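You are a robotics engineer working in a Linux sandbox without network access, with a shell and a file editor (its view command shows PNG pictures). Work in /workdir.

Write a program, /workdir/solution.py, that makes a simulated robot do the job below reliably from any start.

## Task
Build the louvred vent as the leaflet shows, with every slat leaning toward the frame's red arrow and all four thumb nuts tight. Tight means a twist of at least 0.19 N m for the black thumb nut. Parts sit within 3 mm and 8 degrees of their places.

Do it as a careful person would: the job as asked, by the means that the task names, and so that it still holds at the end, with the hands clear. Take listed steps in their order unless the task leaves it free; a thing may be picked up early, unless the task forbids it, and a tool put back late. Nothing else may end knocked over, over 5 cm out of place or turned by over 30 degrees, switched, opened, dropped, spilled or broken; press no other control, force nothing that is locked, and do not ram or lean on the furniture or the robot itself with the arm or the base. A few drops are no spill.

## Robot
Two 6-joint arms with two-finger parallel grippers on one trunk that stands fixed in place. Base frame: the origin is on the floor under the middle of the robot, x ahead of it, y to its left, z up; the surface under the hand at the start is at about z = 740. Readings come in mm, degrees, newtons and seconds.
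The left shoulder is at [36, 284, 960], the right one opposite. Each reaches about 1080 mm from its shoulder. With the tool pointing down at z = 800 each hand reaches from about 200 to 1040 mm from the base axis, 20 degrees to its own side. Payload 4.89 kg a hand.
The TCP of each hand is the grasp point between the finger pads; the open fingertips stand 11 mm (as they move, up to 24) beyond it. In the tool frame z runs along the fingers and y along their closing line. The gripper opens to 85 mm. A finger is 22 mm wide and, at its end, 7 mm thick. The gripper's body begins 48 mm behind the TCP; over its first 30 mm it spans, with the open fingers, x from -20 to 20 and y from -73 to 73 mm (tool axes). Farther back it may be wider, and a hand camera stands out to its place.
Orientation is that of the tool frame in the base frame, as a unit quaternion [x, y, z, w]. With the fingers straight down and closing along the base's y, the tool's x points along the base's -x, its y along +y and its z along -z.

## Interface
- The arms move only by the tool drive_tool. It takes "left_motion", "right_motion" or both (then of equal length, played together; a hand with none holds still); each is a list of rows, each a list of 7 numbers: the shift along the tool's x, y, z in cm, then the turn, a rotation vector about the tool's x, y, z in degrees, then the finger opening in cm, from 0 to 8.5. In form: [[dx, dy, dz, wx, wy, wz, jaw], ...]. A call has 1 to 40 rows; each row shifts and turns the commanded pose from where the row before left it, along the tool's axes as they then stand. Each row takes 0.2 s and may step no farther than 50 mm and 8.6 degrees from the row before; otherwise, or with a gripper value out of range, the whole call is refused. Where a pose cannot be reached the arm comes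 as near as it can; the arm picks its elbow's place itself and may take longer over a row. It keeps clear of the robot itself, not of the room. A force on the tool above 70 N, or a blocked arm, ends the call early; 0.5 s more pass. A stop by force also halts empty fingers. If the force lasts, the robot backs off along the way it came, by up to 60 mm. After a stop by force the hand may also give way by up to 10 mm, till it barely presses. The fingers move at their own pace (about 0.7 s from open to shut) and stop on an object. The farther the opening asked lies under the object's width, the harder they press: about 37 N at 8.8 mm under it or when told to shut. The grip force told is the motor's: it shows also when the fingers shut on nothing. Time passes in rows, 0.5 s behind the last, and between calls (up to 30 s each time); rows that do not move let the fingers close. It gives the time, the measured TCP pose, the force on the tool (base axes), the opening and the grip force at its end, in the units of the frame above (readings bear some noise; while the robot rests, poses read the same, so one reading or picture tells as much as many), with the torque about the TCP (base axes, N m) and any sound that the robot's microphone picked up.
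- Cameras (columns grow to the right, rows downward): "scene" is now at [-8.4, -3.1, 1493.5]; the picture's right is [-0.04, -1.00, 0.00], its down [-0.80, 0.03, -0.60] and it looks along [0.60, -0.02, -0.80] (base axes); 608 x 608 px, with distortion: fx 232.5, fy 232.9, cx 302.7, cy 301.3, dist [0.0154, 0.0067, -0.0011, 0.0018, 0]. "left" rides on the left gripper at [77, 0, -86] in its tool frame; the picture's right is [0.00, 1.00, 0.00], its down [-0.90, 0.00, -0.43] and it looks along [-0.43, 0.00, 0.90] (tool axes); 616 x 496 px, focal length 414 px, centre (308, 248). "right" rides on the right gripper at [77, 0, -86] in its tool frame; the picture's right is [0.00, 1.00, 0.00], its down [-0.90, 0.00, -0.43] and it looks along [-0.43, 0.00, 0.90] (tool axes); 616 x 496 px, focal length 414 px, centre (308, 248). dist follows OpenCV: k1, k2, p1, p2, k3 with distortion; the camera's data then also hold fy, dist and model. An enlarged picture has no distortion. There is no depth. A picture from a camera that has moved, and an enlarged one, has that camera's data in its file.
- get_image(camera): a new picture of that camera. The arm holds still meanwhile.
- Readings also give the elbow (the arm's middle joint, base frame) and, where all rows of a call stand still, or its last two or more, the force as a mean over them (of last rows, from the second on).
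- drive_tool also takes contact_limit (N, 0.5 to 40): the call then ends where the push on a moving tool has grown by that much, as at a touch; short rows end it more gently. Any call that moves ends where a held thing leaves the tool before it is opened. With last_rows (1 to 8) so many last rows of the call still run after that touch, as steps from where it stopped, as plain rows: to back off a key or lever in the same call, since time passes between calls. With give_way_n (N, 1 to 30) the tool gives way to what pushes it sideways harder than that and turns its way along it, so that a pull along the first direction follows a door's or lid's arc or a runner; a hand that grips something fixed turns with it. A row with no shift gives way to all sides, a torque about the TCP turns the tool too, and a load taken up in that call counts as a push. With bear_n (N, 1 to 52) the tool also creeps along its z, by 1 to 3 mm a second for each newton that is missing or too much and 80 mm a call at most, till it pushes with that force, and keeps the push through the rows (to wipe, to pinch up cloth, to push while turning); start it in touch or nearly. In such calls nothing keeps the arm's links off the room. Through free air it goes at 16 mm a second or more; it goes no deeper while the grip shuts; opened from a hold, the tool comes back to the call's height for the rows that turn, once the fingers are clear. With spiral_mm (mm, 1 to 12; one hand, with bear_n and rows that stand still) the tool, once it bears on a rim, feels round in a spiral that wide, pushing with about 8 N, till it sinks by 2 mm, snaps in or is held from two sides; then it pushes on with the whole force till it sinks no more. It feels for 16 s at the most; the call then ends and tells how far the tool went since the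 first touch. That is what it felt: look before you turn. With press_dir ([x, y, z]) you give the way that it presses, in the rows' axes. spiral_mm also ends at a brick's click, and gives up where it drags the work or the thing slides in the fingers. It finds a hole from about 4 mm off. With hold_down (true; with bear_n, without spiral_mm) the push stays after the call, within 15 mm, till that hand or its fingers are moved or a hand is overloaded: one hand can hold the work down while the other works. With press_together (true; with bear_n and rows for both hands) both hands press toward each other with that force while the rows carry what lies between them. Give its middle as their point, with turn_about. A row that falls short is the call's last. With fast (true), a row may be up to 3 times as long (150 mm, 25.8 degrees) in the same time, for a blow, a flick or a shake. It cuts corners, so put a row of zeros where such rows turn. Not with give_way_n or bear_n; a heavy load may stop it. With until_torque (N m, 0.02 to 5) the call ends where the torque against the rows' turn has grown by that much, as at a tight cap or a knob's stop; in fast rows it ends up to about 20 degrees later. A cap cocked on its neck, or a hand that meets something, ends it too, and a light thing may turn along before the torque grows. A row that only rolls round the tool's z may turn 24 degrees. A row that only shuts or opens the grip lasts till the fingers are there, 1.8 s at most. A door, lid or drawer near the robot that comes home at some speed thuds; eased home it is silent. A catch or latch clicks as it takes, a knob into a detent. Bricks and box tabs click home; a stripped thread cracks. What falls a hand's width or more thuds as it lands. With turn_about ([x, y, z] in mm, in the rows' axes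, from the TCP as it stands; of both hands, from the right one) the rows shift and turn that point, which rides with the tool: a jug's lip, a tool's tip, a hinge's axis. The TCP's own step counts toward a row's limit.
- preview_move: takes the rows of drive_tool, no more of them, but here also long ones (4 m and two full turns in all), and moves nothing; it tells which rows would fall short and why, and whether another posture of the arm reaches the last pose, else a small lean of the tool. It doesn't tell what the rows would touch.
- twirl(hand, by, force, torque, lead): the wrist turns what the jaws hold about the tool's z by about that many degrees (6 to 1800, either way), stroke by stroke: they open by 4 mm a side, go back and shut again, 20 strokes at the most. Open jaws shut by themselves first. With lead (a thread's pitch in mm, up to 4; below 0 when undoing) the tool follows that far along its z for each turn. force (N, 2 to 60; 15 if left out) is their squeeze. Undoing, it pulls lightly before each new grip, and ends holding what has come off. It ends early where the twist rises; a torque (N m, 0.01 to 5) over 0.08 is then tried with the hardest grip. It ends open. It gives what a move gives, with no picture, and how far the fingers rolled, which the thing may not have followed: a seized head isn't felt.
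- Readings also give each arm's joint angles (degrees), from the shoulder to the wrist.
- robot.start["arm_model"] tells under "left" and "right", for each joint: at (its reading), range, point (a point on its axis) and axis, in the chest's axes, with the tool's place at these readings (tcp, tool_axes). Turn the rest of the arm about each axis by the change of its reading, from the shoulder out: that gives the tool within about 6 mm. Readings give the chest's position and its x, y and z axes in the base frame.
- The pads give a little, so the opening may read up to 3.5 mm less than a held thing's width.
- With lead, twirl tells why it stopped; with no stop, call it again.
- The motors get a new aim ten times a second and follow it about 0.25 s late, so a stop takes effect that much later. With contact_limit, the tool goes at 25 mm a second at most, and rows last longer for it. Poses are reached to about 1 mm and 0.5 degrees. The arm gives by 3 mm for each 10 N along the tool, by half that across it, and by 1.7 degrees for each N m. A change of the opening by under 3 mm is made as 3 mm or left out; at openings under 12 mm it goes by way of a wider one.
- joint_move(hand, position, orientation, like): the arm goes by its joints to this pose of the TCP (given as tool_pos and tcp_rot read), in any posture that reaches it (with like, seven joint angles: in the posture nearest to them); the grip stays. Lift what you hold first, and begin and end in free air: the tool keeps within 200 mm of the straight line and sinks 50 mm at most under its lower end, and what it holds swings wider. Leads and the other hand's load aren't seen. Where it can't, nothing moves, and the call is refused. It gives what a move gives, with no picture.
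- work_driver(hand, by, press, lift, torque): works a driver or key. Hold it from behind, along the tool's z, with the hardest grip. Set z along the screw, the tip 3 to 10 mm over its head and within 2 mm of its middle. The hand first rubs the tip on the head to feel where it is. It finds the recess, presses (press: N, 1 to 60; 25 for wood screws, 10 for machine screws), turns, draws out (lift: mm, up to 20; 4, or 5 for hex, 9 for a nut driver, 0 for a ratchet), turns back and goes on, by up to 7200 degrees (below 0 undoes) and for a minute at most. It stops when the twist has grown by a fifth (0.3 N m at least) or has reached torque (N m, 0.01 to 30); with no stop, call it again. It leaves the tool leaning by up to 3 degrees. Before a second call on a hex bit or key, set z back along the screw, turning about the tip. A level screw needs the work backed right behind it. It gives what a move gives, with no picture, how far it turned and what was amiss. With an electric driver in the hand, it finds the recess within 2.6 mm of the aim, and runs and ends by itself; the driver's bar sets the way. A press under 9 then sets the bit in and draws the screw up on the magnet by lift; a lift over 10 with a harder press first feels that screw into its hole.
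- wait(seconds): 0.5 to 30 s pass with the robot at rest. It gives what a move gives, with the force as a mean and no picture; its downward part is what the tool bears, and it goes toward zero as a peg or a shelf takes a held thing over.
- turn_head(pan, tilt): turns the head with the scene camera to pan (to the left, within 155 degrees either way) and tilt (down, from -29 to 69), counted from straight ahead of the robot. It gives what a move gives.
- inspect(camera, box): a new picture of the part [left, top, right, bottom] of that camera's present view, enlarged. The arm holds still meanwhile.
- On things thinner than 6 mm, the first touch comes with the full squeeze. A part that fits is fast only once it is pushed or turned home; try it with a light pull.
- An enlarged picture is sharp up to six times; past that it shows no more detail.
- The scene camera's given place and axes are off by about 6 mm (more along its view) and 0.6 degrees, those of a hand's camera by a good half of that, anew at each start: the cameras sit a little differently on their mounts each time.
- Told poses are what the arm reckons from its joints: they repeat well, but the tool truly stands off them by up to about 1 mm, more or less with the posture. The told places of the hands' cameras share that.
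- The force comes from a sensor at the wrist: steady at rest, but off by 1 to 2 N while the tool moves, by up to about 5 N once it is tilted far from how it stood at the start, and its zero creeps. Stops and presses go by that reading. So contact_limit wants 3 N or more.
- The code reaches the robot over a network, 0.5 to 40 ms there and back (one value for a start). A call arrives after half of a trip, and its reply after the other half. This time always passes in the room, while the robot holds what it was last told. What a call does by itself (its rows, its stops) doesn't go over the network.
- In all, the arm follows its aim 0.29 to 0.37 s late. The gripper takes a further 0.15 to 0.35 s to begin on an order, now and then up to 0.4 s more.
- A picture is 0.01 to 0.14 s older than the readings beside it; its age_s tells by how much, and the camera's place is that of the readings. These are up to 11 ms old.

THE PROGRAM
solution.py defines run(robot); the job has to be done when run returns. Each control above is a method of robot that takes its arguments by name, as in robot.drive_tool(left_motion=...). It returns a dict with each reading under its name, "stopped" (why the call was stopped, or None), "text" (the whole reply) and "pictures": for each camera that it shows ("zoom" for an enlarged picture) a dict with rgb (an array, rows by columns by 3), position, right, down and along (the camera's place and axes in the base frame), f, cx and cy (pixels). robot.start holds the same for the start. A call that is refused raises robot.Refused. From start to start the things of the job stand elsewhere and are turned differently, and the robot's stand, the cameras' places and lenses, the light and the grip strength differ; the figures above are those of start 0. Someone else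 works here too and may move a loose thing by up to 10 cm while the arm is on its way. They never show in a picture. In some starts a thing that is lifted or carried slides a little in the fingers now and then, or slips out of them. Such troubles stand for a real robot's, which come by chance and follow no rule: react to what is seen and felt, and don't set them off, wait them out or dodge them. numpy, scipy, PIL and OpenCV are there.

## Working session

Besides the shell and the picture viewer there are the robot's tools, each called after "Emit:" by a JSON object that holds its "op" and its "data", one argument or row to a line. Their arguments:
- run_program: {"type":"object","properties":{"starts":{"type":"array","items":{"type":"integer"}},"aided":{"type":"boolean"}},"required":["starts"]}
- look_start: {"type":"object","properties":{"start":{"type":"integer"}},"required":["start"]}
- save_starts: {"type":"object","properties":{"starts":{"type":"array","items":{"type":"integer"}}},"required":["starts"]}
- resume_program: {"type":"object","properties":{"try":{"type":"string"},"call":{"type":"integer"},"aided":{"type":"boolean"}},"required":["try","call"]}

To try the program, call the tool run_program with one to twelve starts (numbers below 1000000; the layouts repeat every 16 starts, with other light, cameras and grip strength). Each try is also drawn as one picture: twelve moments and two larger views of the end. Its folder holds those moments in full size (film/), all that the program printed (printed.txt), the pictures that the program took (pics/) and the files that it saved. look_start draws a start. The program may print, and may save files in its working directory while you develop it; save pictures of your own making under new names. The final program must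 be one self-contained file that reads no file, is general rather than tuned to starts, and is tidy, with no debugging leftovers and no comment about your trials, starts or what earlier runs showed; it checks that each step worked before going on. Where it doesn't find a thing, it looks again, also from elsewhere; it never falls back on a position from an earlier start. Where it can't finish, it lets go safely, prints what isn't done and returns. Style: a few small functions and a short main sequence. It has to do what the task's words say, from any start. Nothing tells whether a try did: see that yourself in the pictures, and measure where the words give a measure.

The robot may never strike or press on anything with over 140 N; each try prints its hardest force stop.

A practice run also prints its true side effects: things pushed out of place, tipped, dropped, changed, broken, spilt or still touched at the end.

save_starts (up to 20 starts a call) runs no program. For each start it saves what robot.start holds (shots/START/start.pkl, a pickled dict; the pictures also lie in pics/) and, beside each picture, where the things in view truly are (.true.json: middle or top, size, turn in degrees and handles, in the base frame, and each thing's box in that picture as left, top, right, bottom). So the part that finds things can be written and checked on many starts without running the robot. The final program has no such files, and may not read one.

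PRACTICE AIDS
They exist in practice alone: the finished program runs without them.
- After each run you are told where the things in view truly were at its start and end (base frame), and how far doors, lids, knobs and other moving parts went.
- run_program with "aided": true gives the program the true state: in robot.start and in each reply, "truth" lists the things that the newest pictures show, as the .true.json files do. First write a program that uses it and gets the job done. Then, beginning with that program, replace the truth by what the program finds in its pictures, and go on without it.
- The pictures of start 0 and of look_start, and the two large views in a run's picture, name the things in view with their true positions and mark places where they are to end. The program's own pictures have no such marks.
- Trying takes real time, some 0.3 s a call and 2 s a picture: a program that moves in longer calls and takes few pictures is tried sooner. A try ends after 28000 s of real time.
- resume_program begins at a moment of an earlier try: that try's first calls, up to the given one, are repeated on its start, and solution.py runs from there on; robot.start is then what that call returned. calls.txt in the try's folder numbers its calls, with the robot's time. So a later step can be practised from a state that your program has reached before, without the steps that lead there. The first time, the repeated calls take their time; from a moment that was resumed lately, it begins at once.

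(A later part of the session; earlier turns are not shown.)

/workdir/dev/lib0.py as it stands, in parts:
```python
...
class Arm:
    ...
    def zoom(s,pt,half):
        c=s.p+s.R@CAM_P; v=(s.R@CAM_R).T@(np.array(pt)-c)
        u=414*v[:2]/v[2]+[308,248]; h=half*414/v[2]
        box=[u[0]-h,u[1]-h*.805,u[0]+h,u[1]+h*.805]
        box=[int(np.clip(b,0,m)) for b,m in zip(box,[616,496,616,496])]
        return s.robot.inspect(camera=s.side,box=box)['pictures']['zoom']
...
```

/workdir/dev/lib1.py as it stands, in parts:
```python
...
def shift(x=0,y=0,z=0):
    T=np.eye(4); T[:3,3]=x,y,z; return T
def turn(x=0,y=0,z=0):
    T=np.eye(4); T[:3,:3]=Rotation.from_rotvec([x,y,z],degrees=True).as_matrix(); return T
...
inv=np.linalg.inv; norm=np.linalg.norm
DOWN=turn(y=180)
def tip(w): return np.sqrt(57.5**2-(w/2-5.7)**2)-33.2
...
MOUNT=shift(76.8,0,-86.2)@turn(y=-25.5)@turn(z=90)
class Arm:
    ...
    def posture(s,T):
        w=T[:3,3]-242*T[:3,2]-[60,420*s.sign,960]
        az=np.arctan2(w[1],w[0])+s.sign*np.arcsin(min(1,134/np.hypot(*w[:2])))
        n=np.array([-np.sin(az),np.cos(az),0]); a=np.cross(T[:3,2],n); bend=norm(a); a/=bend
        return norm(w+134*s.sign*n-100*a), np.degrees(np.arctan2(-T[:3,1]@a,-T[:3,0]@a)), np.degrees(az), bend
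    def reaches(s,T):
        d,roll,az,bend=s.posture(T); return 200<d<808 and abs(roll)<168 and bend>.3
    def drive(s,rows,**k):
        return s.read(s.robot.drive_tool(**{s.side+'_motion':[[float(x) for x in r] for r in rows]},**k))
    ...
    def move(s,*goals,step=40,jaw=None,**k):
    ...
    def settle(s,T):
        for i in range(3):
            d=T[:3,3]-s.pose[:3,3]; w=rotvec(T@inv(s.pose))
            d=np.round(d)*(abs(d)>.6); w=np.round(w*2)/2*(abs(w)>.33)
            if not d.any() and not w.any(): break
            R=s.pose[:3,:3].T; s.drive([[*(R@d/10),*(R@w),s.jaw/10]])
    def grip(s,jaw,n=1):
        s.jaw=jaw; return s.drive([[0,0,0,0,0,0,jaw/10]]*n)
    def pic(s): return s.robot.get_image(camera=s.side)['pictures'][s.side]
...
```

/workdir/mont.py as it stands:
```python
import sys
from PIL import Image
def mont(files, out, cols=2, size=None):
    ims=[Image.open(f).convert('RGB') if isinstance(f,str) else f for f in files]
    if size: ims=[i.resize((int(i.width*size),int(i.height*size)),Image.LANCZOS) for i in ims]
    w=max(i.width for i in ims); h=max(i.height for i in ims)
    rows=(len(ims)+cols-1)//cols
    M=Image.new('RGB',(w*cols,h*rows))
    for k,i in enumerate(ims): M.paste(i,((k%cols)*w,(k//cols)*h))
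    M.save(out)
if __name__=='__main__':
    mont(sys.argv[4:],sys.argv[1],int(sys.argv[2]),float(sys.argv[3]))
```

```bash
cd /workdir; python - <<'EOF'
import glob
from mont import *
g=[Image.open(f).rotate(180).crop((0,130,616,360)) for f in sorted(glob.glob('runs/009*/pics/*zoom.png'))]
mont(g,'tmp/a.png',2,1.2)
EOF
```

```text
(no output)
```

View /workdir/tmp/a.png

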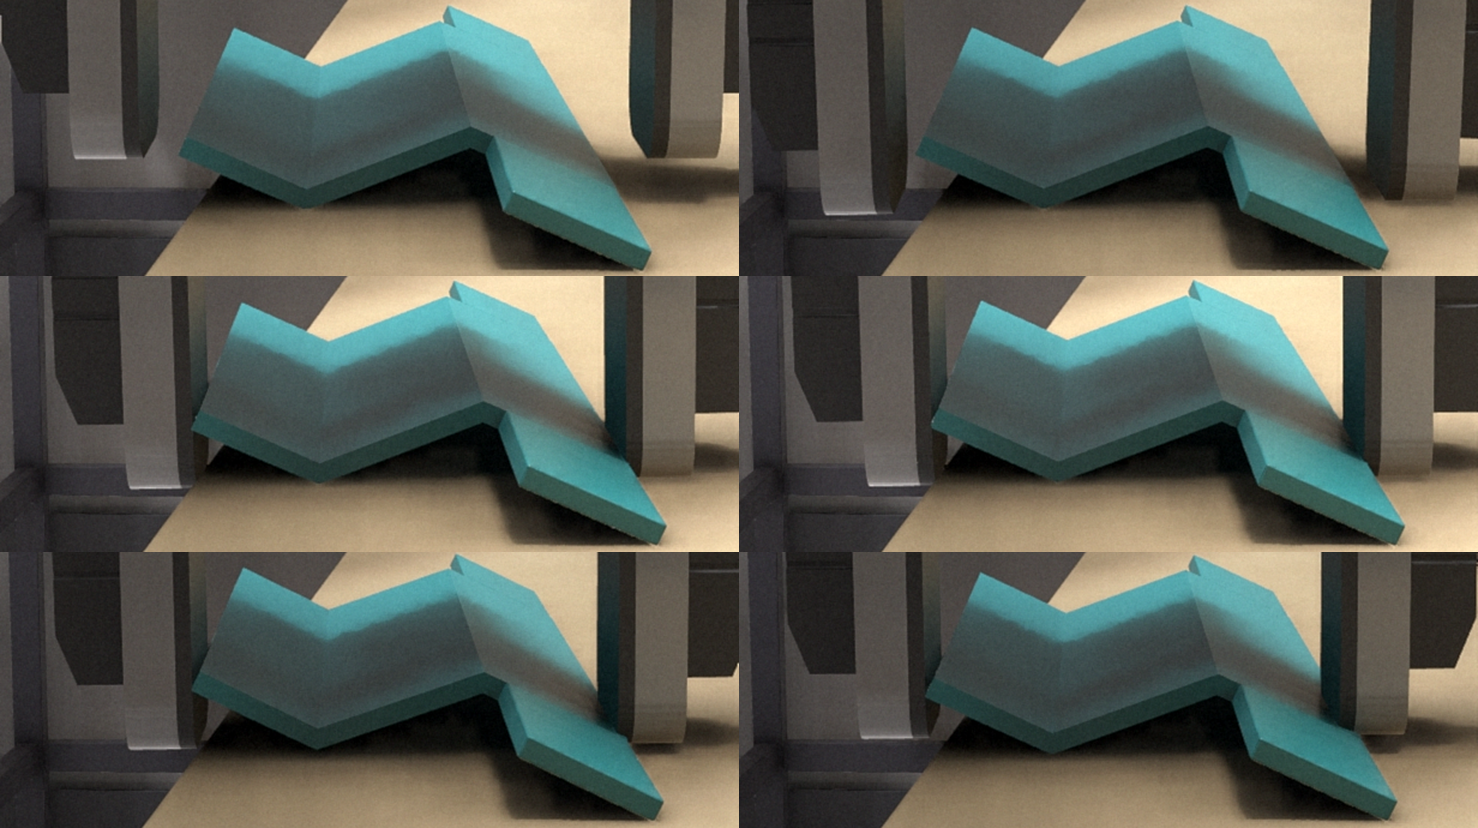

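```bash
cd /workdir; cat dev/lib1.py > solution.py; cat >> solution.py <<'EOF'
import os
def run(robot):
    L=Arm(robot,'left'); R=Arm(robot,'right')
    V=int(os.getcwd().split('start')[-1])//16
    def slat(new=False):
        tr=robot.get_image(camera='scene')['truth'] if new else L.r['truth']
        return min([t for t in tr if t['name']=='louvre slat'],key=lambda t:np.hypot(t['centre'][0]-490,t['centre'][1]-52))
    def st():
        t=slat(); return f"[z{L.pose[2,3]:.1f} Fy{(L.pose[:3,1]@L.force):.1f} Fz{L.force[2]:.1f} w{L.width} g{L.gf} t{t['tilt']} x{t['centre'][0]:.0f}]"
    def base():
        t=slat(True); return shift(*t['centre'][:2],740)@turn(z=t['yaw'])@shift(-20.4)   # foot edge, x toward tab
    B0=base()
    def tool(B,x,z,th,w):  # inner corner of tab-side finger at x,z
        return B@shift(x,0,z)@turn(y=th)@shift(-w/2)@turn(z=90)@DOWN@shift(z=-tip(w))
    def reset():
        B=base()
        if norm(B[:3,3]-B0[:3,3])<12: return B
        L.move(tool(B,46,50,0,52),tool(B,46,2,0,52),jaw=52); L.grip(45); L.move(tool(B,43,0.3,0,45)); L.move(tool(B0,43,0.3,0,45),step=10); L.grip(50); L.move(tool(B0,43,50,0,45))
        return base()
    if V==0:
      for th in [0,15,25,33]:
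        B=reset(); w=20; o=['E',th]
        L.move(tool(B,48,50,th,w),tool(B,48,7.5*np.sin(np.radians(th))+.2,th,w),jaw=w); o.append(st())
        z0=7.5*np.sin(np.radians(th)); L.move(tool(B,38,z0,th,w),step=4); o.append(st())
        for a0,a1 in [(7,20),(20,40),(40,60)]:
            L.move(*[tool(B,41.7*np.cos(np.radians(a))-3.4-(a-7)*.25,41.7*np.sin(np.radians(a))-5+z0,th,w) for a in np.linspace(a0,a1,5)[1:]],step=5); o.append(st())
        L.grip(0); o.append(st()); L.move(shift(z=10)@L.pose); o.append(st()); L.pic(); print(*o)
        if L.width>.5: L.move(tool(B0,30,27,35,2))
        L.grip(30); L.move(L.pose@shift(z=-50))
    else:
      for bear,drag,th in [(3,0,0),(3,.15,0),(6,.15,0),(3,.15,-8),(1.5,.1,0)]:
        B=reset(); o=['F',bear,drag,th]
        L.move(tool(B,45,50,0,50),tool(B,45,1,0,50),jaw=50); L.grip(39); o.append(st())
        if th: L.move(B@turn(y=th)@inv(B)@L.pose); o.append(st())
        sg=-np.sign(L.pose[:3,1]@B[:3,0])
        for j in ([32,22,12,0] if V==1 else [0]):
            L.jaw=j; L.drive([[0,sg*drag*(1 if V==2 else .6),0,0,0,0,j/10]]*(4 if j else 12),bear_n=bear); o.append(st())
        L.move(shift(z=10)@L.pose); o.append(st()); L.pic(); print(*o)
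        if L.width>.5: L.move(tool(B0,30,27,35,2))
        L.grip(30); L.move(L.pose@shift(z=-50))
EOF
```

```text
(no output)
```

Emit:
{"op": "run_program", "data": {
  "starts": [13,29,45],
  "aided": true
}}

```text
start 13: the program ran to its end; ended at 55 s after 52 calls; force stops 0; side effects: none; picture: runs/010_start13/film.png
truly, at the start (base frame, mm): vent frame middle [712.0, 15.0, 771.0], turned -95.0 degrees; slotted comb middle [505.0, 316.0, 750.0], turned -77.0 degrees; slotted comb middle [575.0, 305.0, 750.0], turned -89.0 degrees; louvre slat middle [710.0, 545.0, 744.0], turned 53.0 degrees; louvre slat middle [725.0, 397.0, 769.0], turned 90.0 degrees; louvre slat middle [654.0, 462.0, 744.0], turned -83.0 degrees; louvre slat middle [725.0, 323.0, 769.0], turned -90.0 degrees; louvre slat middle [613.0, 312.0, 744.0], turned -178.0 degrees; louvre slat middle [479.0, 52.0, 744.0], turned -167.0 degrees; louvre slat middle [725.0, 233.0, 769.0], turned -90.0 degrees; louvre slat middle [725.0, 203.0, 769.0], turned -90.0 degrees; spacer sleeve middle [546.0, -97.0, 763.0], turned 56.0 degrees; spacer sleeve middle [502.0, -139.0, 763.0], turned 140.0 degrees; spacer sleeve middle [461.0, -138.0, 763.0], turned 56.0 degrees; spacer sleeve middle [488.0, -79.0, 763.0], turned 23.0 degrees; finger guard middle [721.0, -261.0, 751.0], turned -91.0 degrees
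truly, at the end (base frame, mm): vent frame middle [712.0, 15.0, 771.0], turned -95.0 degrees; slotted comb middle [505.0, 316.0, 750.0], turned -77.0 degrees; louvre slat middle [725.0, 397.0, 769.0], turned 90.0 degrees; louvre slat middle [725.0, 323.0, 769.0], turned -90.0 degrees; louvre slat middle [494.0, 55.0, 744.0], turned -167.0 degrees; louvre slat middle [725.0, 233.0, 769.0], turned -90.0 degrees; louvre slat middle [725.0, 203.0, 769.0], turned -90.0 degrees; spacer sleeve middle [546.0, -97.0, 763.0], turned 56.0 degrees; spacer sleeve middle [502.0, -139.0, 763.0], turned 140.0 degrees; spacer sleeve middle [461.0, -138.0, 763.0], turned 56.0 degrees; spacer sleeve middle [488.0, -79.0, 763.0], turned 23.0 degrees; finger guard middle [721.0, -261.0, 751.0], turned -91.0 degrees; black thumb nut middle [509.0, -403.0, 748.0], turned 50.0 degrees; black thumb nut middle [582.0, -17.0, 748.0], turned 93.0 degrees; black thumb nut middle [457.0, -188.0, 748.0], turned 160.0 degrees; black thumb nut middle [613.0, -414.0, 748.0], turned 99.0 degrees
E 0 [z767.3 Fy-0.2 Fz11.5 w20.4 g0.6 t66 x479] [z764.4 Fy-2.0 Fz11.4 w22.1 g0.1 t66 x485] [z769.9 Fy-0.0 Fz1.1 w19.9 g0.1 t66 x492] [z785.7 Fy-0.1 Fz-0.2 w19.9 g0.0 t66 x492] [z795.0 Fy-0.5 Fz0.0 w19.9 g0.1 t66 x492] [z794.9 Fy-0.2 Fz0.1 w0.0 g19.7 t66 x492] [z805.7 Fy0.3 Fz-0.3 w0.0 g19.3 t66 x492]
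E 15 [z768.4 Fy0.5 Fz0.0 w20.4 g0.1 t66 x481] [z767.7 Fy-0.1 Fz-0.4 w20.4 g0.0 t66 x484] [z776.8 Fy0.6 Fz-0.4 w20.4 g0.1 t66 x486] [z790.0 Fy0.2 Fz-0.4 w20.4 g0.1 t66 x486] [z798.9 Fy0.4 Fz-0.2 w20.4 g0.1 t66 x486] [z798.9 Fy0.3 Fz-0.3 w0.0 g18.2 t66 x486] [z809.9 Fy0.6 Fz-0.3 w0.0 g18.5 t66 x486]
E 25 [z769.4 Fy0.6 Fz-0.3 w19.9 g0.1 t66 x486] [z769.2 Fy0.8 Fz-0.2 w19.9 g0.2 t66 x489] [z779.1 Fy0.7 Fz-0.7 w19.9 g0.0 t66 x490] [z790.9 Fy0.3 Fz-0.3 w19.9 g0.1 t66 x490] [z800.8 Fy0.3 Fz-0.2 w19.9 g0.0 t66 x490] [z800.8 Fy0.5 Fz-0.4 w0.0 g19.7 t66 x490] [z810.2 Fy0.9 Fz-0.4 w0.0 g20.4 t66 x490]
E 33 [z770.4 Fy0.8 Fz0.0 w19.9 g0.0 t66 x490] [z769.3 Fy0.5 Fz-0.4 w19.9 g0.1 t66 x493] [z778.5 Fy0.2 Fz-0.7 w19.9 g0.0 t66 x494] [z792.3 Fy0.7 Fz-0.5 w19.9 g0.0 t66 x494] [z800.8 Fy0.4 Fz-0.3 w19.9 g0.2 t66 x494] [z800.8 Fy0.3 Fz-0.4 w0.0 g20.1 t66 x494] [z810.6 Fy0.4 Fz-1.1 w0.0 g20.0 t66 x494]

start 29: the program ran to its end; ended at 106 s after 85 calls; force stops 0; side effects: none; picture: runs/010_start29/film.png
truly, at the start (base frame, mm): vent frame middle [712.0, 15.0, 771.0], turned -95.0 degrees; slotted comb middle [505.0, 316.0, 750.0], turned -77.0 degrees; slotted comb middle [575.0, 305.0, 750.0], turned -89.0 degrees; louvre slat middle [710.0, 545.0, 744.0], turned 53.0 degrees; louvre slat middle [725.0, 397.0, 769.0], turned 90.0 degrees; louvre slat middle [654.0, 462.0, 744.0], turned -83.0 degrees; louvre slat middle [725.0, 323.0, 769.0], turned -90.0 degrees; louvre slat middle [613.0, 312.0, 744.0], turned -178.0 degrees; louvre slat middle [479.0, 52.0, 744.0], turned -167.0 degrees; louvre slat middle [725.0, 233.0, 769.0], turned -90.0 degrees; louvre slat middle [725.0, 203.0, 769.0], turned -90.0 degrees; spacer sleeve middle [546.0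, -97.0, 763.0], turned 56.0 degrees; spacer sleeve middle [502.0, -139.0, 763.0], turned 140.0 degrees; spacer sleeve middle [461.0, -138.0, 763.0], turned 56.0 degrees; spacer sleeve middle [488.0, -79.0, 763.0], turned 23.0 degrees; finger guard middle [721.0, -261.0, 751.0], turned -91.0 degrees
truly, at the end (base frame, mm): vent frame middle [712.0, 15.0, 771.0], turned -95.0 degrees; slotted comb middle [505.0, 316.0, 750.0], turned -77.0 degrees; slotted comb middle [575.0, 305.0, 750.0], turned -89.0 degrees; louvre slat middle [710.0, 545.0, 744.0], turned 53.0 degrees; louvre slat middle [725.0, 397.0, 769.0], turned 90.0 degrees; louvre slat middle [654.0, 462.0, 744.0], turned -83.0 degrees; louvre slat middle [613.0, 312.0, 744.0], turned -178.0 degrees; louvre slat middle [509.0, 59.0, 744.0], turned -166.0 degrees; spacer sleeve middle [546.0, -97.0, 763.0], turned 56.0 degrees; spacer sleeve middle [502.0, -139.0, 763.0], turned 140.0 degrees; spacer sleeve middle [461.0, -138.0, 763.0], turned 56.0 degrees; spacer sleeve middle [488.0, -79.0, 763.0], turned 23.0 degrees; finger guard middle [721.0, -261.0, 751.0], turned -91.0 degrees; black thumb nut middle [509.0, -403.0, 748.0], turned 50.0 degrees; black thumb nut middle [582.0, -17.0, 748.0], turned 93.0 degrees; black thumb nut middle [457.0, -188.0, 748.0], turned 160.0 degrees
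F 3 0 0 [z763.5 Fy-1.1 Fz4.5 w41.2 g5.4 t65 x480] [z767.6 Fy-2.2 Fz5.2 w34.4 g8.6 t60 x482] [z773.5 Fy-2.3 Fz7.2 w27.5 g16.2 t52 x485] [z772.2 Fy-0.7 Fz-0.4 w12.1 g0.0 t66 x492] [z766.8 Fy-0.5 Fz1.9 w0.0 g18.0 t83 x490] [z776.2 Fy-0.5 Fz-0.7 w0.0 g18.2 t66 x491]
F 3 0.15 0 [z763.8 Fy-1.2 Fz3.3 w40.9 g4.2 t64 x482] [z769.4 Fy-0.9 Fz1.4 w32.0 g3.8 t58 x489] [z772.7 Fy-0.2 Fz0.6 w29.5 g1.6 t66 x501] [z768.6 Fy-0.1 Fz0.9 w12.1 g0.3 t66 x505] [z766.2 Fy0.1 Fz0.4 w0.0 g17.7 t89 x511] [z776.7 Fy-0.4 Fz0.1 w0.0 g17.5 t66 x513]
F 6 0.15 0 [z764.0 Fy-1.1 Fz4.2 w40.9 g5.3 t64 x484] [z768.3 Fy-3.9 Fz10.5 w33.7 g5.0 t60 x490] [z770.9 Fy-4.0 Fz9.9 w30.1 g19.5 t57 x495] [z772.8 Fy-3.3 Fz9.6 w28.1 g19.1 t54 x499] [z772.2 Fy-0.7 Fz0.2 w0.0 g18.7 t66 x513] [z782.3 Fy0.3 Fz0.3 w0.0 g17.8 t66 x513]
F 3 0.15 -8 [z763.7 Fy-1.6 Fz3.2 w41.2 g3.6 t65 x482] [z766.3 Fy-1.2 Fz3.7 w41.2 g3.9 t56 x483] [z770.6 Fy-2.5 Fz6.0 w34.7 g8.5 t52 x489] [z776.5 Fy-6.0 Fz10.8 w27.5 g20.3 t44 x495] [z775.6 Fy0.0 Fz0.0 w11.5 g0.2 t66 x503] [z768.6 Fy-2.8 Fz5.1 w0.0 g19.0 t66 x507] [z777.0 Fy-0.5 Fz0.6 w0.0 g18.4 t66 x507]
F 1.5 0.1 0 [z763.6 Fy-1.9 Fz4.5 w41.2 g5.9 t64 x483] [z769.1 Fy-2.4 Fz4.9 w33.1 g2.4 t58 x489] [z773.0 Fy-0.1 Fz0.5 w22.0 g0.0 t66 x504] [z770.6 Fy-0.2 Fz0.6 w12.1 g0.1 t66 x504] [z770.8 Fy-0.4 Fz1.0 w0.0 g13.0 t67 x509] [z779.7 Fy-1.1 Fz-0.1 w0.0 g18.5 t66 x509]

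start 45: the program ran to its end; ended at 75 s after 70 calls; force stops 0; side effects: none; picture: runs/010_start45/film.png
truly, at the start (base frame, mm): vent frame middle [712.0, 15.0, 771.0], turned -95.0 degrees; slotted comb middle [505.0, 316.0, 750.0], turned -77.0 degrees; slotted comb middle [575.0, 305.0, 750.0], turned -89.0 degrees; louvre slat middle [710.0, 545.0, 744.0], turned 53.0 degrees; louvre slat middle [725.0, 397.0, 769.0], turned 90.0 degrees; louvre slat middle [654.0, 462.0, 744.0], turned -83.0 degrees; louvre slat middle [725.0, 323.0, 769.0], turned -90.0 degrees; louvre slat middle [613.0, 312.0, 744.0], turned -178.0 degrees; louvre slat middle [479.0, 52.0, 744.0], turned -167.0 degrees; louvre slat middle [725.0, 233.0, 769.0], turned -90.0 degrees; louvre slat middle [725.0, 203.0, 769.0], turned -90.0 degrees; spacer sleeve middle [546.0, -97.0, 763.0], turned 56.0 degrees; spacer sleeve middle [502.0, -139.0, 763.0], turned 140.0 degrees; spacer sleeve middle [461.0, -138.0, 763.0], turned 56.0 degrees; spacer sleeve middle [488.0, -79.0, 763.0], turned 23.0 degrees; finger guard middle [721.0, -261.0, 751.0], turned -91.0 degrees
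truly, at the end (base frame, mm): vent frame middle [712.0, 15.0, 771.0], turned -95.0 degrees; slotted comb middle [505.0, 316.0, 750.0], turned -77.0 degrees; slotted comb middle [575.0, 305.0, 750.0], turned -89.0 degrees; louvre slat middle [710.0, 545.0, 744.0], turned 53.0 degrees; louvre slat middle [725.0, 397.0, 769.0], turned 90.0 degrees; louvre slat middle [654.0, 462.0, 744.0], turned -83.0 degrees; louvre slat middle [613.0, 312.0, 744.0], turned -178.0 degrees; louvre slat middle [505.0, 58.0, 744.0], turned -167.0 degrees; spacer sleeve middle [546.0, -97.0, 763.0], turned 56.0 degrees; spacer sleeve middle [502.0, -139.0, 763.0], turned 140.0 degrees; spacer sleeve middle [461.0, -138.0, 763.0], turned 56.0 degrees; spacer sleeve middle [488.0, -79.0, 763.0], turned 23.0 degrees; finger guard middle [721.0, -261.0, 751.0], turned -91.0 degrees; black thumb nut middle [509.0, -403.0, 748.0], turned 50.0 degrees; black thumb nut middle [582.0, -17.0, 748.0], turned 93.0 degrees; black thumb nut middle [457.0, -188.0, 748.0], turned 160.0 degrees
F 3 0 0 [z763.1 Fy0.8 Fz3.0 w41.2 g4.2 t65 x480] [z771.3 Fy0.3 Fz-0.1 w0.0 g21.3 t66 x495] [z781.9 Fy-0.3 Fz0.1 w0.0 g21.4 t66 x495]
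F 3 0.15 0 [z763.8 Fy-1.0 Fz3.2 w40.3 g3.5 t65 x482] [z772.5 Fy0.4 Fz-0.5 w0.0 g23.7 t66 x510] [z782.8 Fy0.5 Fz-0.6 w0.0 g22.8 t66 x510]
F 6 0.15 0 [z763.7 Fy-0.9 Fz3.4 w40.7 g3.4 t65 x485] [z771.8 Fy-0.9 Fz-0.2 w0.0 g23.5 t66 x518] [z781.8 Fy-0.6 Fz-0.2 w0.0 g23.4 t66 x518]
F 3 0.15 -8 [z763.5 Fy0.1 Fz4.2 w40.3 g2.9 t64 x484] [z766.4 Fy-1.5 Fz4.7 w39.9 g2.4 t56 x485] [z773.8 Fy0.5 Fz-0.7 w0.0 g24.0 t66 x516] [z784.4 Fy0.6 Fz-0.4 w0.0 g23.2 t66 x516]
F 1.5 0.1 0 [z763.5 Fy0.4 Fz3.0 w40.7 g4.3 t65 x482] [z772.3 Fy-0.5 Fz0.4 w0.0 g23.7 t66 x505] [z781.8 Fy0.3 Fz-0.5 w0.0 g23.4 t66 x505]
```

```bash
cd /workdir
cat dev/lib1.py > solution.py; cat >> solution.py <<'EOF'
import os
def run(robot):
    L=Arm(robot,'left'); R=Arm(robot,'right')
    V=int(os.getcwd().split('start')[-1])//16
    def slat(new=False):
        tr=robot.get_image(camera='scene')['truth'] if new else L.r['truth']
        return min([t for t in tr if t['name']=='louvre slat'],key=lambda t:np.hypot(t['centre'][0]-490,t['centre'][1]-52))
    def st():
        t=slat(); return f"[tip{L.pose[2,3]-tip(L.width)-740:.1f} Fz{L.force[2]:.1f} w{L.width} g{L.gf} t{t['tilt']} z{t['centre'][2]-760:.0f}{'!' if L.r['stopped'] else ''}]"
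    def base():
        t=slat(True); return shift(*t['centre'][:2],740)@turn(z=t['yaw'])@shift(-20.4)   # foot edge, x toward tab
    B0=base()
    def tool(B,x,z,th=0): return B@shift(x,60,z)@turn(y=th)@turn(z=90)@DOWN@shift(z=-24.3)
    for mode,z,th in [[('shut',0,0),('shut',1.5,0),('shut',-1.5,0),('bear',0,0),('rise',0,0),('shut',3,0)],[('shut',0,0),('shut',1.5,-6),('shut',1.5,6),('bear',0,0),('rise',0,0),('shut',2.5,-12)]][V]:
        B=base(); o=[mode,z,th]
        L.move(tool(B,5,50,th),tool(B,5,4+z,th),jaw=20); L.settle(tool(B,5,4+z,th)); L.move(tool(B,5,z,th)); o.append(st())
        L.jaw=0
        if mode=='shut': L.grip(0)
        if mode=='bear': L.drive([[0,0,0,0,0,0,0]]*10,bear_n=3)
        if mode=='rise': L.drive([[0,0,0,0,0,0,0]]+[[0,0,-.1,0,0,0,0]]*5)
        o.append(st())
        for i in range(4):
            if L.width<2: break
            L.drive([[0,0,-.2,0,0,0,0]]); o.append(st())
        L.move(tool(B,5,30,th)); o.append(st()); L.pic(); print(*o)
        if slat()['centre'][2]>765: L.move(tool(B0,5,12,20))
        L.grip(30); L.move(L.pose@shift(z=-50))
EOF
```

```text
(no output)
```

Emit:
{"op": "run_program", "data": {
  "starts": [13,29],
  "aided": true
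}}

```text
start 13: the program ran to its end; ended at 73 s after 80 calls; force stops 0; side effects: none; picture: runs/011_start13/film.png
truly, at the start (base frame, mm): vent frame middle [712.0, 15.0, 771.0], turned -95.0 degrees; slotted comb middle [505.0, 316.0, 750.0], turned -77.0 degrees; slotted comb middle [575.0, 305.0, 750.0], turned -89.0 degrees; louvre slat middle [710.0, 545.0, 744.0], turned 53.0 degrees; louvre slat middle [725.0, 397.0, 769.0], turned 90.0 degrees; louvre slat middle [654.0, 462.0, 744.0], turned -83.0 degrees; louvre slat middle [725.0, 323.0, 769.0], turned -90.0 degrees; louvre slat middle [613.0, 312.0, 744.0], turned -178.0 degrees; louvre slat middle [479.0, 52.0, 744.0], turned -167.0 degrees; louvre slat middle [725.0, 233.0, 769.0], turned -90.0 degrees; louvre slat middle [725.0, 203.0, 769.0], turned -90.0 degrees; spacer sleeve middle [546.0, -97.0, 763.0], turned 56.0 degrees; spacer sleeve middle [502.0, -139.0, 763.0], turned 140.0 degrees; spacer sleeve middle [461.0, -138.0, 763.0], turned 56.0 degrees; spacer sleeve middle [488.0, -79.0, 763.0], turned 23.0 degrees; finger guard middle [721.0, -261.0, 751.0], turned -91.0 degrees
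truly, at the end (base frame, mm): vent frame middle [712.0, 15.0, 771.0], turned -95.0 degrees; slotted comb middle [505.0, 316.0, 750.0], turned -77.0 degrees; slotted comb middle [575.0, 305.0, 750.0], turned -89.0 degrees; louvre slat middle [725.0, 397.0, 769.0], turned 90.0 degrees; louvre slat middle [725.0, 323.0, 769.0], turned -90.0 degrees; louvre slat middle [613.0, 312.0, 744.0], turned -178.0 degrees; louvre slat middle [493.0, 55.0, 744.0], turned -164.0 degrees; louvre slat middle [725.0, 233.0, 769.0], turned -90.0 degrees; louvre slat middle [725.0, 203.0, 769.0], turned -90.0 degrees; spacer sleeve middle [546.0, -97.0, 763.0], turned 56.0 degrees; spacer sleeve middle [502.0, -139.0, 763.0], turned 140.0 degrees; spacer sleeve middle [461.0, -138.0, 763.0], turned 56.0 degrees; spacer sleeve middle [488.0, -79.0, 763.0], turned 23.0 degrees; finger guard middle [721.0, -261.0, 751.0], turned -91.0 degrees; black thumb nut middle [509.0, -403.0, 748.0], turned 50.0 degrees; black thumb nut middle [582.0, -17.0, 748.0], turned 93.0 degrees
shut 0 0 [tip0.7 Fz0.0 w19.9 g0.0 t66 z-16] [tip5.4 Fz10.2 w4.8 g22.3 t50 z-11] [tip5.9 Fz8.2 w4.5 g21.9 t47 z-10] [tip6.8 Fz4.1 w3.9 g21.3 t42 z-9] [tip7.9 Fz2.5 w3.1 g20.8 t32 z-6] [tip9.1 Fz1.2 w2.5 g19.1 t20 z-3] [tip29.8 Fz-0.8 w2.0 g19.2 t6 z19]
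shut 1.5 0 [tip2.1 Fz-0.2 w19.9 g0.0 t66 z-16] [tip5.8 Fz8.3 w4.5 g22.1 t44 z-9] [tip6.8 Fz5.4 w3.9 g21.1 t39 z-8] [tip7.7 Fz3.5 w3.1 g20.6 t32 z-6] [tip9.0 Fz2.2 w2.5 g19.7 t19 z-3] [tip9.7 Fz-0.8 w2.0 g18.9 t5 z0] [tip30.4 Fz-0.7 w2.0 g18.8 t4 z21]
shut -1.5 0 [tip0.3 Fz2.8 w19.9 g0.0 t66 z-16] [tip5.2 Fz13.2 w4.8 g21.8 t34 z-6] [tip5.3 Fz10.7 w4.8 g21.8 t33 z-6] [tip6.6 Fz7.9 w2.0 g18.8 t0 z0] [tip6.6 Fz4.0 w2.0 g18.9 t0 z0] [tip6.6 Fz-0.2 w2.0 g19.0 t0 z0] [tip30.1 Fz-1.0 w2.0 g19.1 t1 z24]
bear 0 0 [tip0.2 Fz3.4 w19.9 g0.6 t66 z-16] [tip6.1 Fz3.0 w2.0 g19.0 t0 z0] [tip6.2 Fz-0.1 w2.0 g18.9 t0 z0] [tip7.9 Fz-1.0 w2.0 g19.0 t0 z2] [tip9.9 Fz-1.2 w2.0 g19.5 t0 z4] [tip12.5 Fz-0.9 w2.0 g18.8 t0 z6] [tip30.2 Fz-1.3 w2.0 g18.6 t0 z24]
rise 0 0 [tip0.2 Fz1.8 w19.6 g0.1 t66 z-16] [tip6.4 Fz4.0 w2.0 g19.0 t0 z0] [tip6.7 Fz-0.3 w2.0 g19.2 t0 z0] [tip8.6 Fz-1.1 w2.0 g19.3 t0 z2] [tip10.3 Fz-0.9 w2.0 g19.1 t0 z4] [tip12.2 Fz-0.8 w2.0 g19.3 t0 z6] [tip30.1 Fz-1.3 w2.0 g19.5 t1 z24]
shut 3 0 [tip3.5 Fz0.0 w19.9 g0.0 t66 z-16] [tip6.6 Fz5.8 w0.0 g14.6 t66 z-16] [tip26.8 Fz-0.3 w0.0 g20.5 t66 z-16!]

start 29: the program ran to its end; ended at 76 s after 77 calls; force stops 0; side effects: none; picture: runs/011_start29/film.png
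truly, at the start (base frame, mm): vent frame middle [712.0, 15.0, 771.0], turned -95.0 degrees; slotted comb middle [505.0, 316.0, 750.0], turned -77.0 degrees; slotted comb middle [575.0, 305.0, 750.0], turned -89.0 degrees; louvre slat middle [710.0, 545.0, 744.0], turned 53.0 degrees; louvre slat middle [725.0, 397.0, 769.0], turned 90.0 degrees; louvre slat middle [654.0, 462.0, 744.0], turned -83.0 degrees; louvre slat middle [725.0, 323.0, 769.0], turned -90.0 degrees; louvre slat middle [613.0, 312.0, 744.0], turned -178.0 degrees; louvre slat middle [479.0, 52.0, 744.0], turned -167.0 degrees; louvre slat middle [725.0, 233.0, 769.0], turned -90.0 degrees; louvre slat middle [725.0, 203.0, 769.0], turned -90.0 degrees; spacer sleeve middle [546.0, -97.0, 763.0], turned 56.0 degrees; spacer sleeve middle [502.0, -139.0, 763.0], turned 140.0 degrees; spacer sleeve middle [461.0, -138.0, 763.0], turned 56.0 degrees; spacer sleeve middle [488.0, -79.0, 763.0], turned 23.0 degrees; finger guard middle [721.0, -261.0, 751.0], turned -91.0 degrees
truly, at the end (base frame, mm): vent frame middle [712.0, 15.0, 771.0], turned -95.0 degrees; slotted comb middle [505.0, 316.0, 750.0], turned -77.0 degrees; slotted comb middle [575.0, 305.0, 750.0], turned -89.0 degrees; louvre slat middle [725.0, 397.0, 769.0], turned 90.0 degrees; louvre slat middle [725.0, 323.0, 769.0], turned -90.0 degrees; louvre slat middle [613.0, 312.0, 744.0], turned -178.0 degrees; louvre slat middle [490.0, 54.0, 744.0], turned -166.0 degrees; louvre slat middle [725.0, 233.0, 769.0], turned -90.0 degrees; louvre slat middle [725.0, 203.0, 769.0], turned -90.0 degrees; spacer sleeve middle [546.0, -97.0, 763.0], turned 56.0 degrees; spacer sleeve middle [502.0, -139.0, 763.0], turned 140.0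 degrees; spacer sleeve middle [461.0, -138.0, 763.0], turned 56.0 degrees; spacer sleeve middle [488.0, -79.0, 763.0], turned 23.0 degrees; finger guard middle [721.0, -261.0, 751.0], turned -91.0 degrees; black thumb nut middle [509.0, -403.0, 748.0], turned 50.0 degrees; black thumb nut middle [582.0, -17.0, 748.0], turned 93.0 degrees
shut 0 0 [tip0.2 Fz1.0 w20.0 g0.1 t66 z-16] [tip4.6 Fz9.8 w2.0 g17.2 t0 z0] [tip4.6 Fz6.8 w2.0 g17.2 t0 z0] [tip4.6 Fz2.7 w2.0 g16.8 t0 z0] [tip5.8 Fz-1.1 w2.0 g16.9 t0 z1] [tip7.5 Fz-1.2 w2.0 g17.0 t0 z3] [tip31.0 Fz-0.5 w2.0 g17.7 t0 z27]
shut 1.5 -6 [tip1.7 Fz0.2 w20.0 g0.1 t66 z-16] [tip5.6 Fz9.9 w4.9 g20.8 t48 z-10] [tip6.6 Fz6.8 w4.0 g19.1 t43 z-9] [tip7.4 Fz4.5 w3.6 g18.8 t38 z-7] [tip8.7 Fz2.7 w2.9 g18.0 t28 z-5] [tip10.0 Fz-0.1 w2.3 g17.5 t11 z-1] [tip29.7 Fz-1.1 w2.0 g17.4 t1 z20]
shut 1.5 6 [tip1.7 Fz-0.2 w20.0 g0.0 t66 z-16] [tip5.5 Fz8.3 w4.3 g19.7 t42 z-8] [tip6.2 Fz5.4 w3.6 g18.9 t36 z-7] [tip6.9 Fz3.6 w3.2 g18.1 t28 z-5] [tip8.0 Fz1.1 w2.0 g17.4 t10 z-1] [tip9.7 Fz-0.4 w2.0 g16.8 t9 z1] [tip30.0 Fz-1.4 w2.0 g17.5 t9 z21]
bear 0 0 [tip0.4 Fz0.1 w20.0 g0.0 t66 z-16] [tip6.1 Fz4.0 w2.0 g17.2 t1 z0] [tip6.2 Fz0.4 w2.0 g17.0 t0 z0] [tip8.1 Fz-1.4 w2.0 g17.6 t0 z2] [tip10.6 Fz-1.0 w2.0 g17.3 t0 z4] [tip12.5 Fz-1.2 w2.0 g17.6 t0 z6] [tip30.7 Fz-1.2 w2.0 g17.2 t0 z24]
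rise 0 0 [tip0.3 Fz1.1 w20.0 g0.0 t66 z-16] [tip6.8 Fz2.5 w2.0 g17.0 t1 z0] [tip7.2 Fz-0.6 w2.0 g17.1 t1 z1] [tip9.4 Fz-0.9 w2.0 g17.2 t1 z3] [tip10.9 Fz-0.9 w2.0 g16.6 t1 z4] [tip13.2 Fz-0.8 w2.0 g17.8 t1 z7] [tip30.3 Fz-1.2 w2.0 g17.2 t0 z24]
shut 2.5 -12 [tip2.7 Fz1.5 w20.0 g0.1 t66 z-16] [tip5.8 Fz9.9 w0.0 g13.3 t66 z-16] [tip26.2 Fz-0.4 w0.0 g18.4 t66 z-16!]
```

```bash
cd /workdir; df -h . | tail -1
cat dev/lib1.py > solution.py; cat >> solution.py <<'EOF'
def run(robot):
    L=Arm(robot,'left'); R=Arm(robot,'right'); log=[]; things={}
    def note(r,tag,A=None,t=None):
        p=list(r['pictures'].values())[0]
        for x in r['truth']: things.setdefault((x['name'],round(x['centre'][0]/3),round(x['centre'][1]/3)),x)
        p=dict(p); p['rgb']=cv2.imencode('.png',p['rgb'])[1]
        log.append(dict(tag=tag,pic=p,thing=t,side=A and A.side,pose=A and A.pose.copy(),width=A and A.width))
    def snap(A,tag,t=None): note(robot.get_image(camera=A.side),tag,A,t)
    park=lambda A: A.move(shift(480,580*A.sign,1060)@DOWN,step=49)
    park(L); park(R); robot.turn_head(pan=-3,tilt=47)
    r=robot.get_image(camera='scene'); note(r,'scene'); p=r['pictures']['scene']
    for y in (400,130,-150,-450):
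        d=np.array([700,y,750])-p['position']; z=d@p['along']; h=260*p['f']/z
        u=p['cx']+p['f']*(d@p['right'])/z; v=p['cy']+p['f']*(d@p['down'])/z
        note(robot.inspect(camera='scene',box=[int(u-h),int(v-h),int(u+h),int(v+h)]),'zoom')
    def view(A,c,d,yaw):
        az=np.arctan2(c[1]-420*A.sign,c[0]-60)
        for lean in range(0,41,8):
            T=shift(*c)@turn(lean*np.sin(az),-lean*np.cos(az))@turn(z=yaw)@DOWN@turn(y=-25.5+6)@shift(z=-d)@turn(y=-6)@turn(z=90)@inv(MOUNT)
            if A.reaches(T): return T
    T=list(things.values()); F=[t for t in T if 'frame' in t['name']][0]
    for A in (L,R):
        for d,yaw,jaw in [(330,0,85),(330,60*A.sign,20),(330,-60*A.sign,50)]:
            V=view(A,[*F['centre'][:2],745],d,yaw)
            if V is not None: A.move(V,step=49,jaw=jaw); snap(A,'cal',F)
        for t in sorted(T,key=lambda t:t['centre'][1]):
            c=t['centre']
            if t is F or (c[1]>0)!=(A is L): continue
            n=t['name'].split()[-1]; yaw={'slat':t['yaw']+90,'comb':t['yaw'],'guard':t['yaw']}.get(n,40); yaw=(yaw+90)%180-90
            for tag,d,y in [('far',300,0),('near',205,yaw)]:
                V=view(A,c,d,y)
                if V is not None: A.move(V,step=49,jaw=40); snap(A,tag,t)
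        A.move(shift(z=100)@A.pose); park(A)
    pickle.dump(dict(log=log,things=list(things.values())),open('data.pkl','wb'))
EOF
cp solution.py dev/collect.py
```

```text
/dev/vda        252G  1.6G   80G   2% /
```

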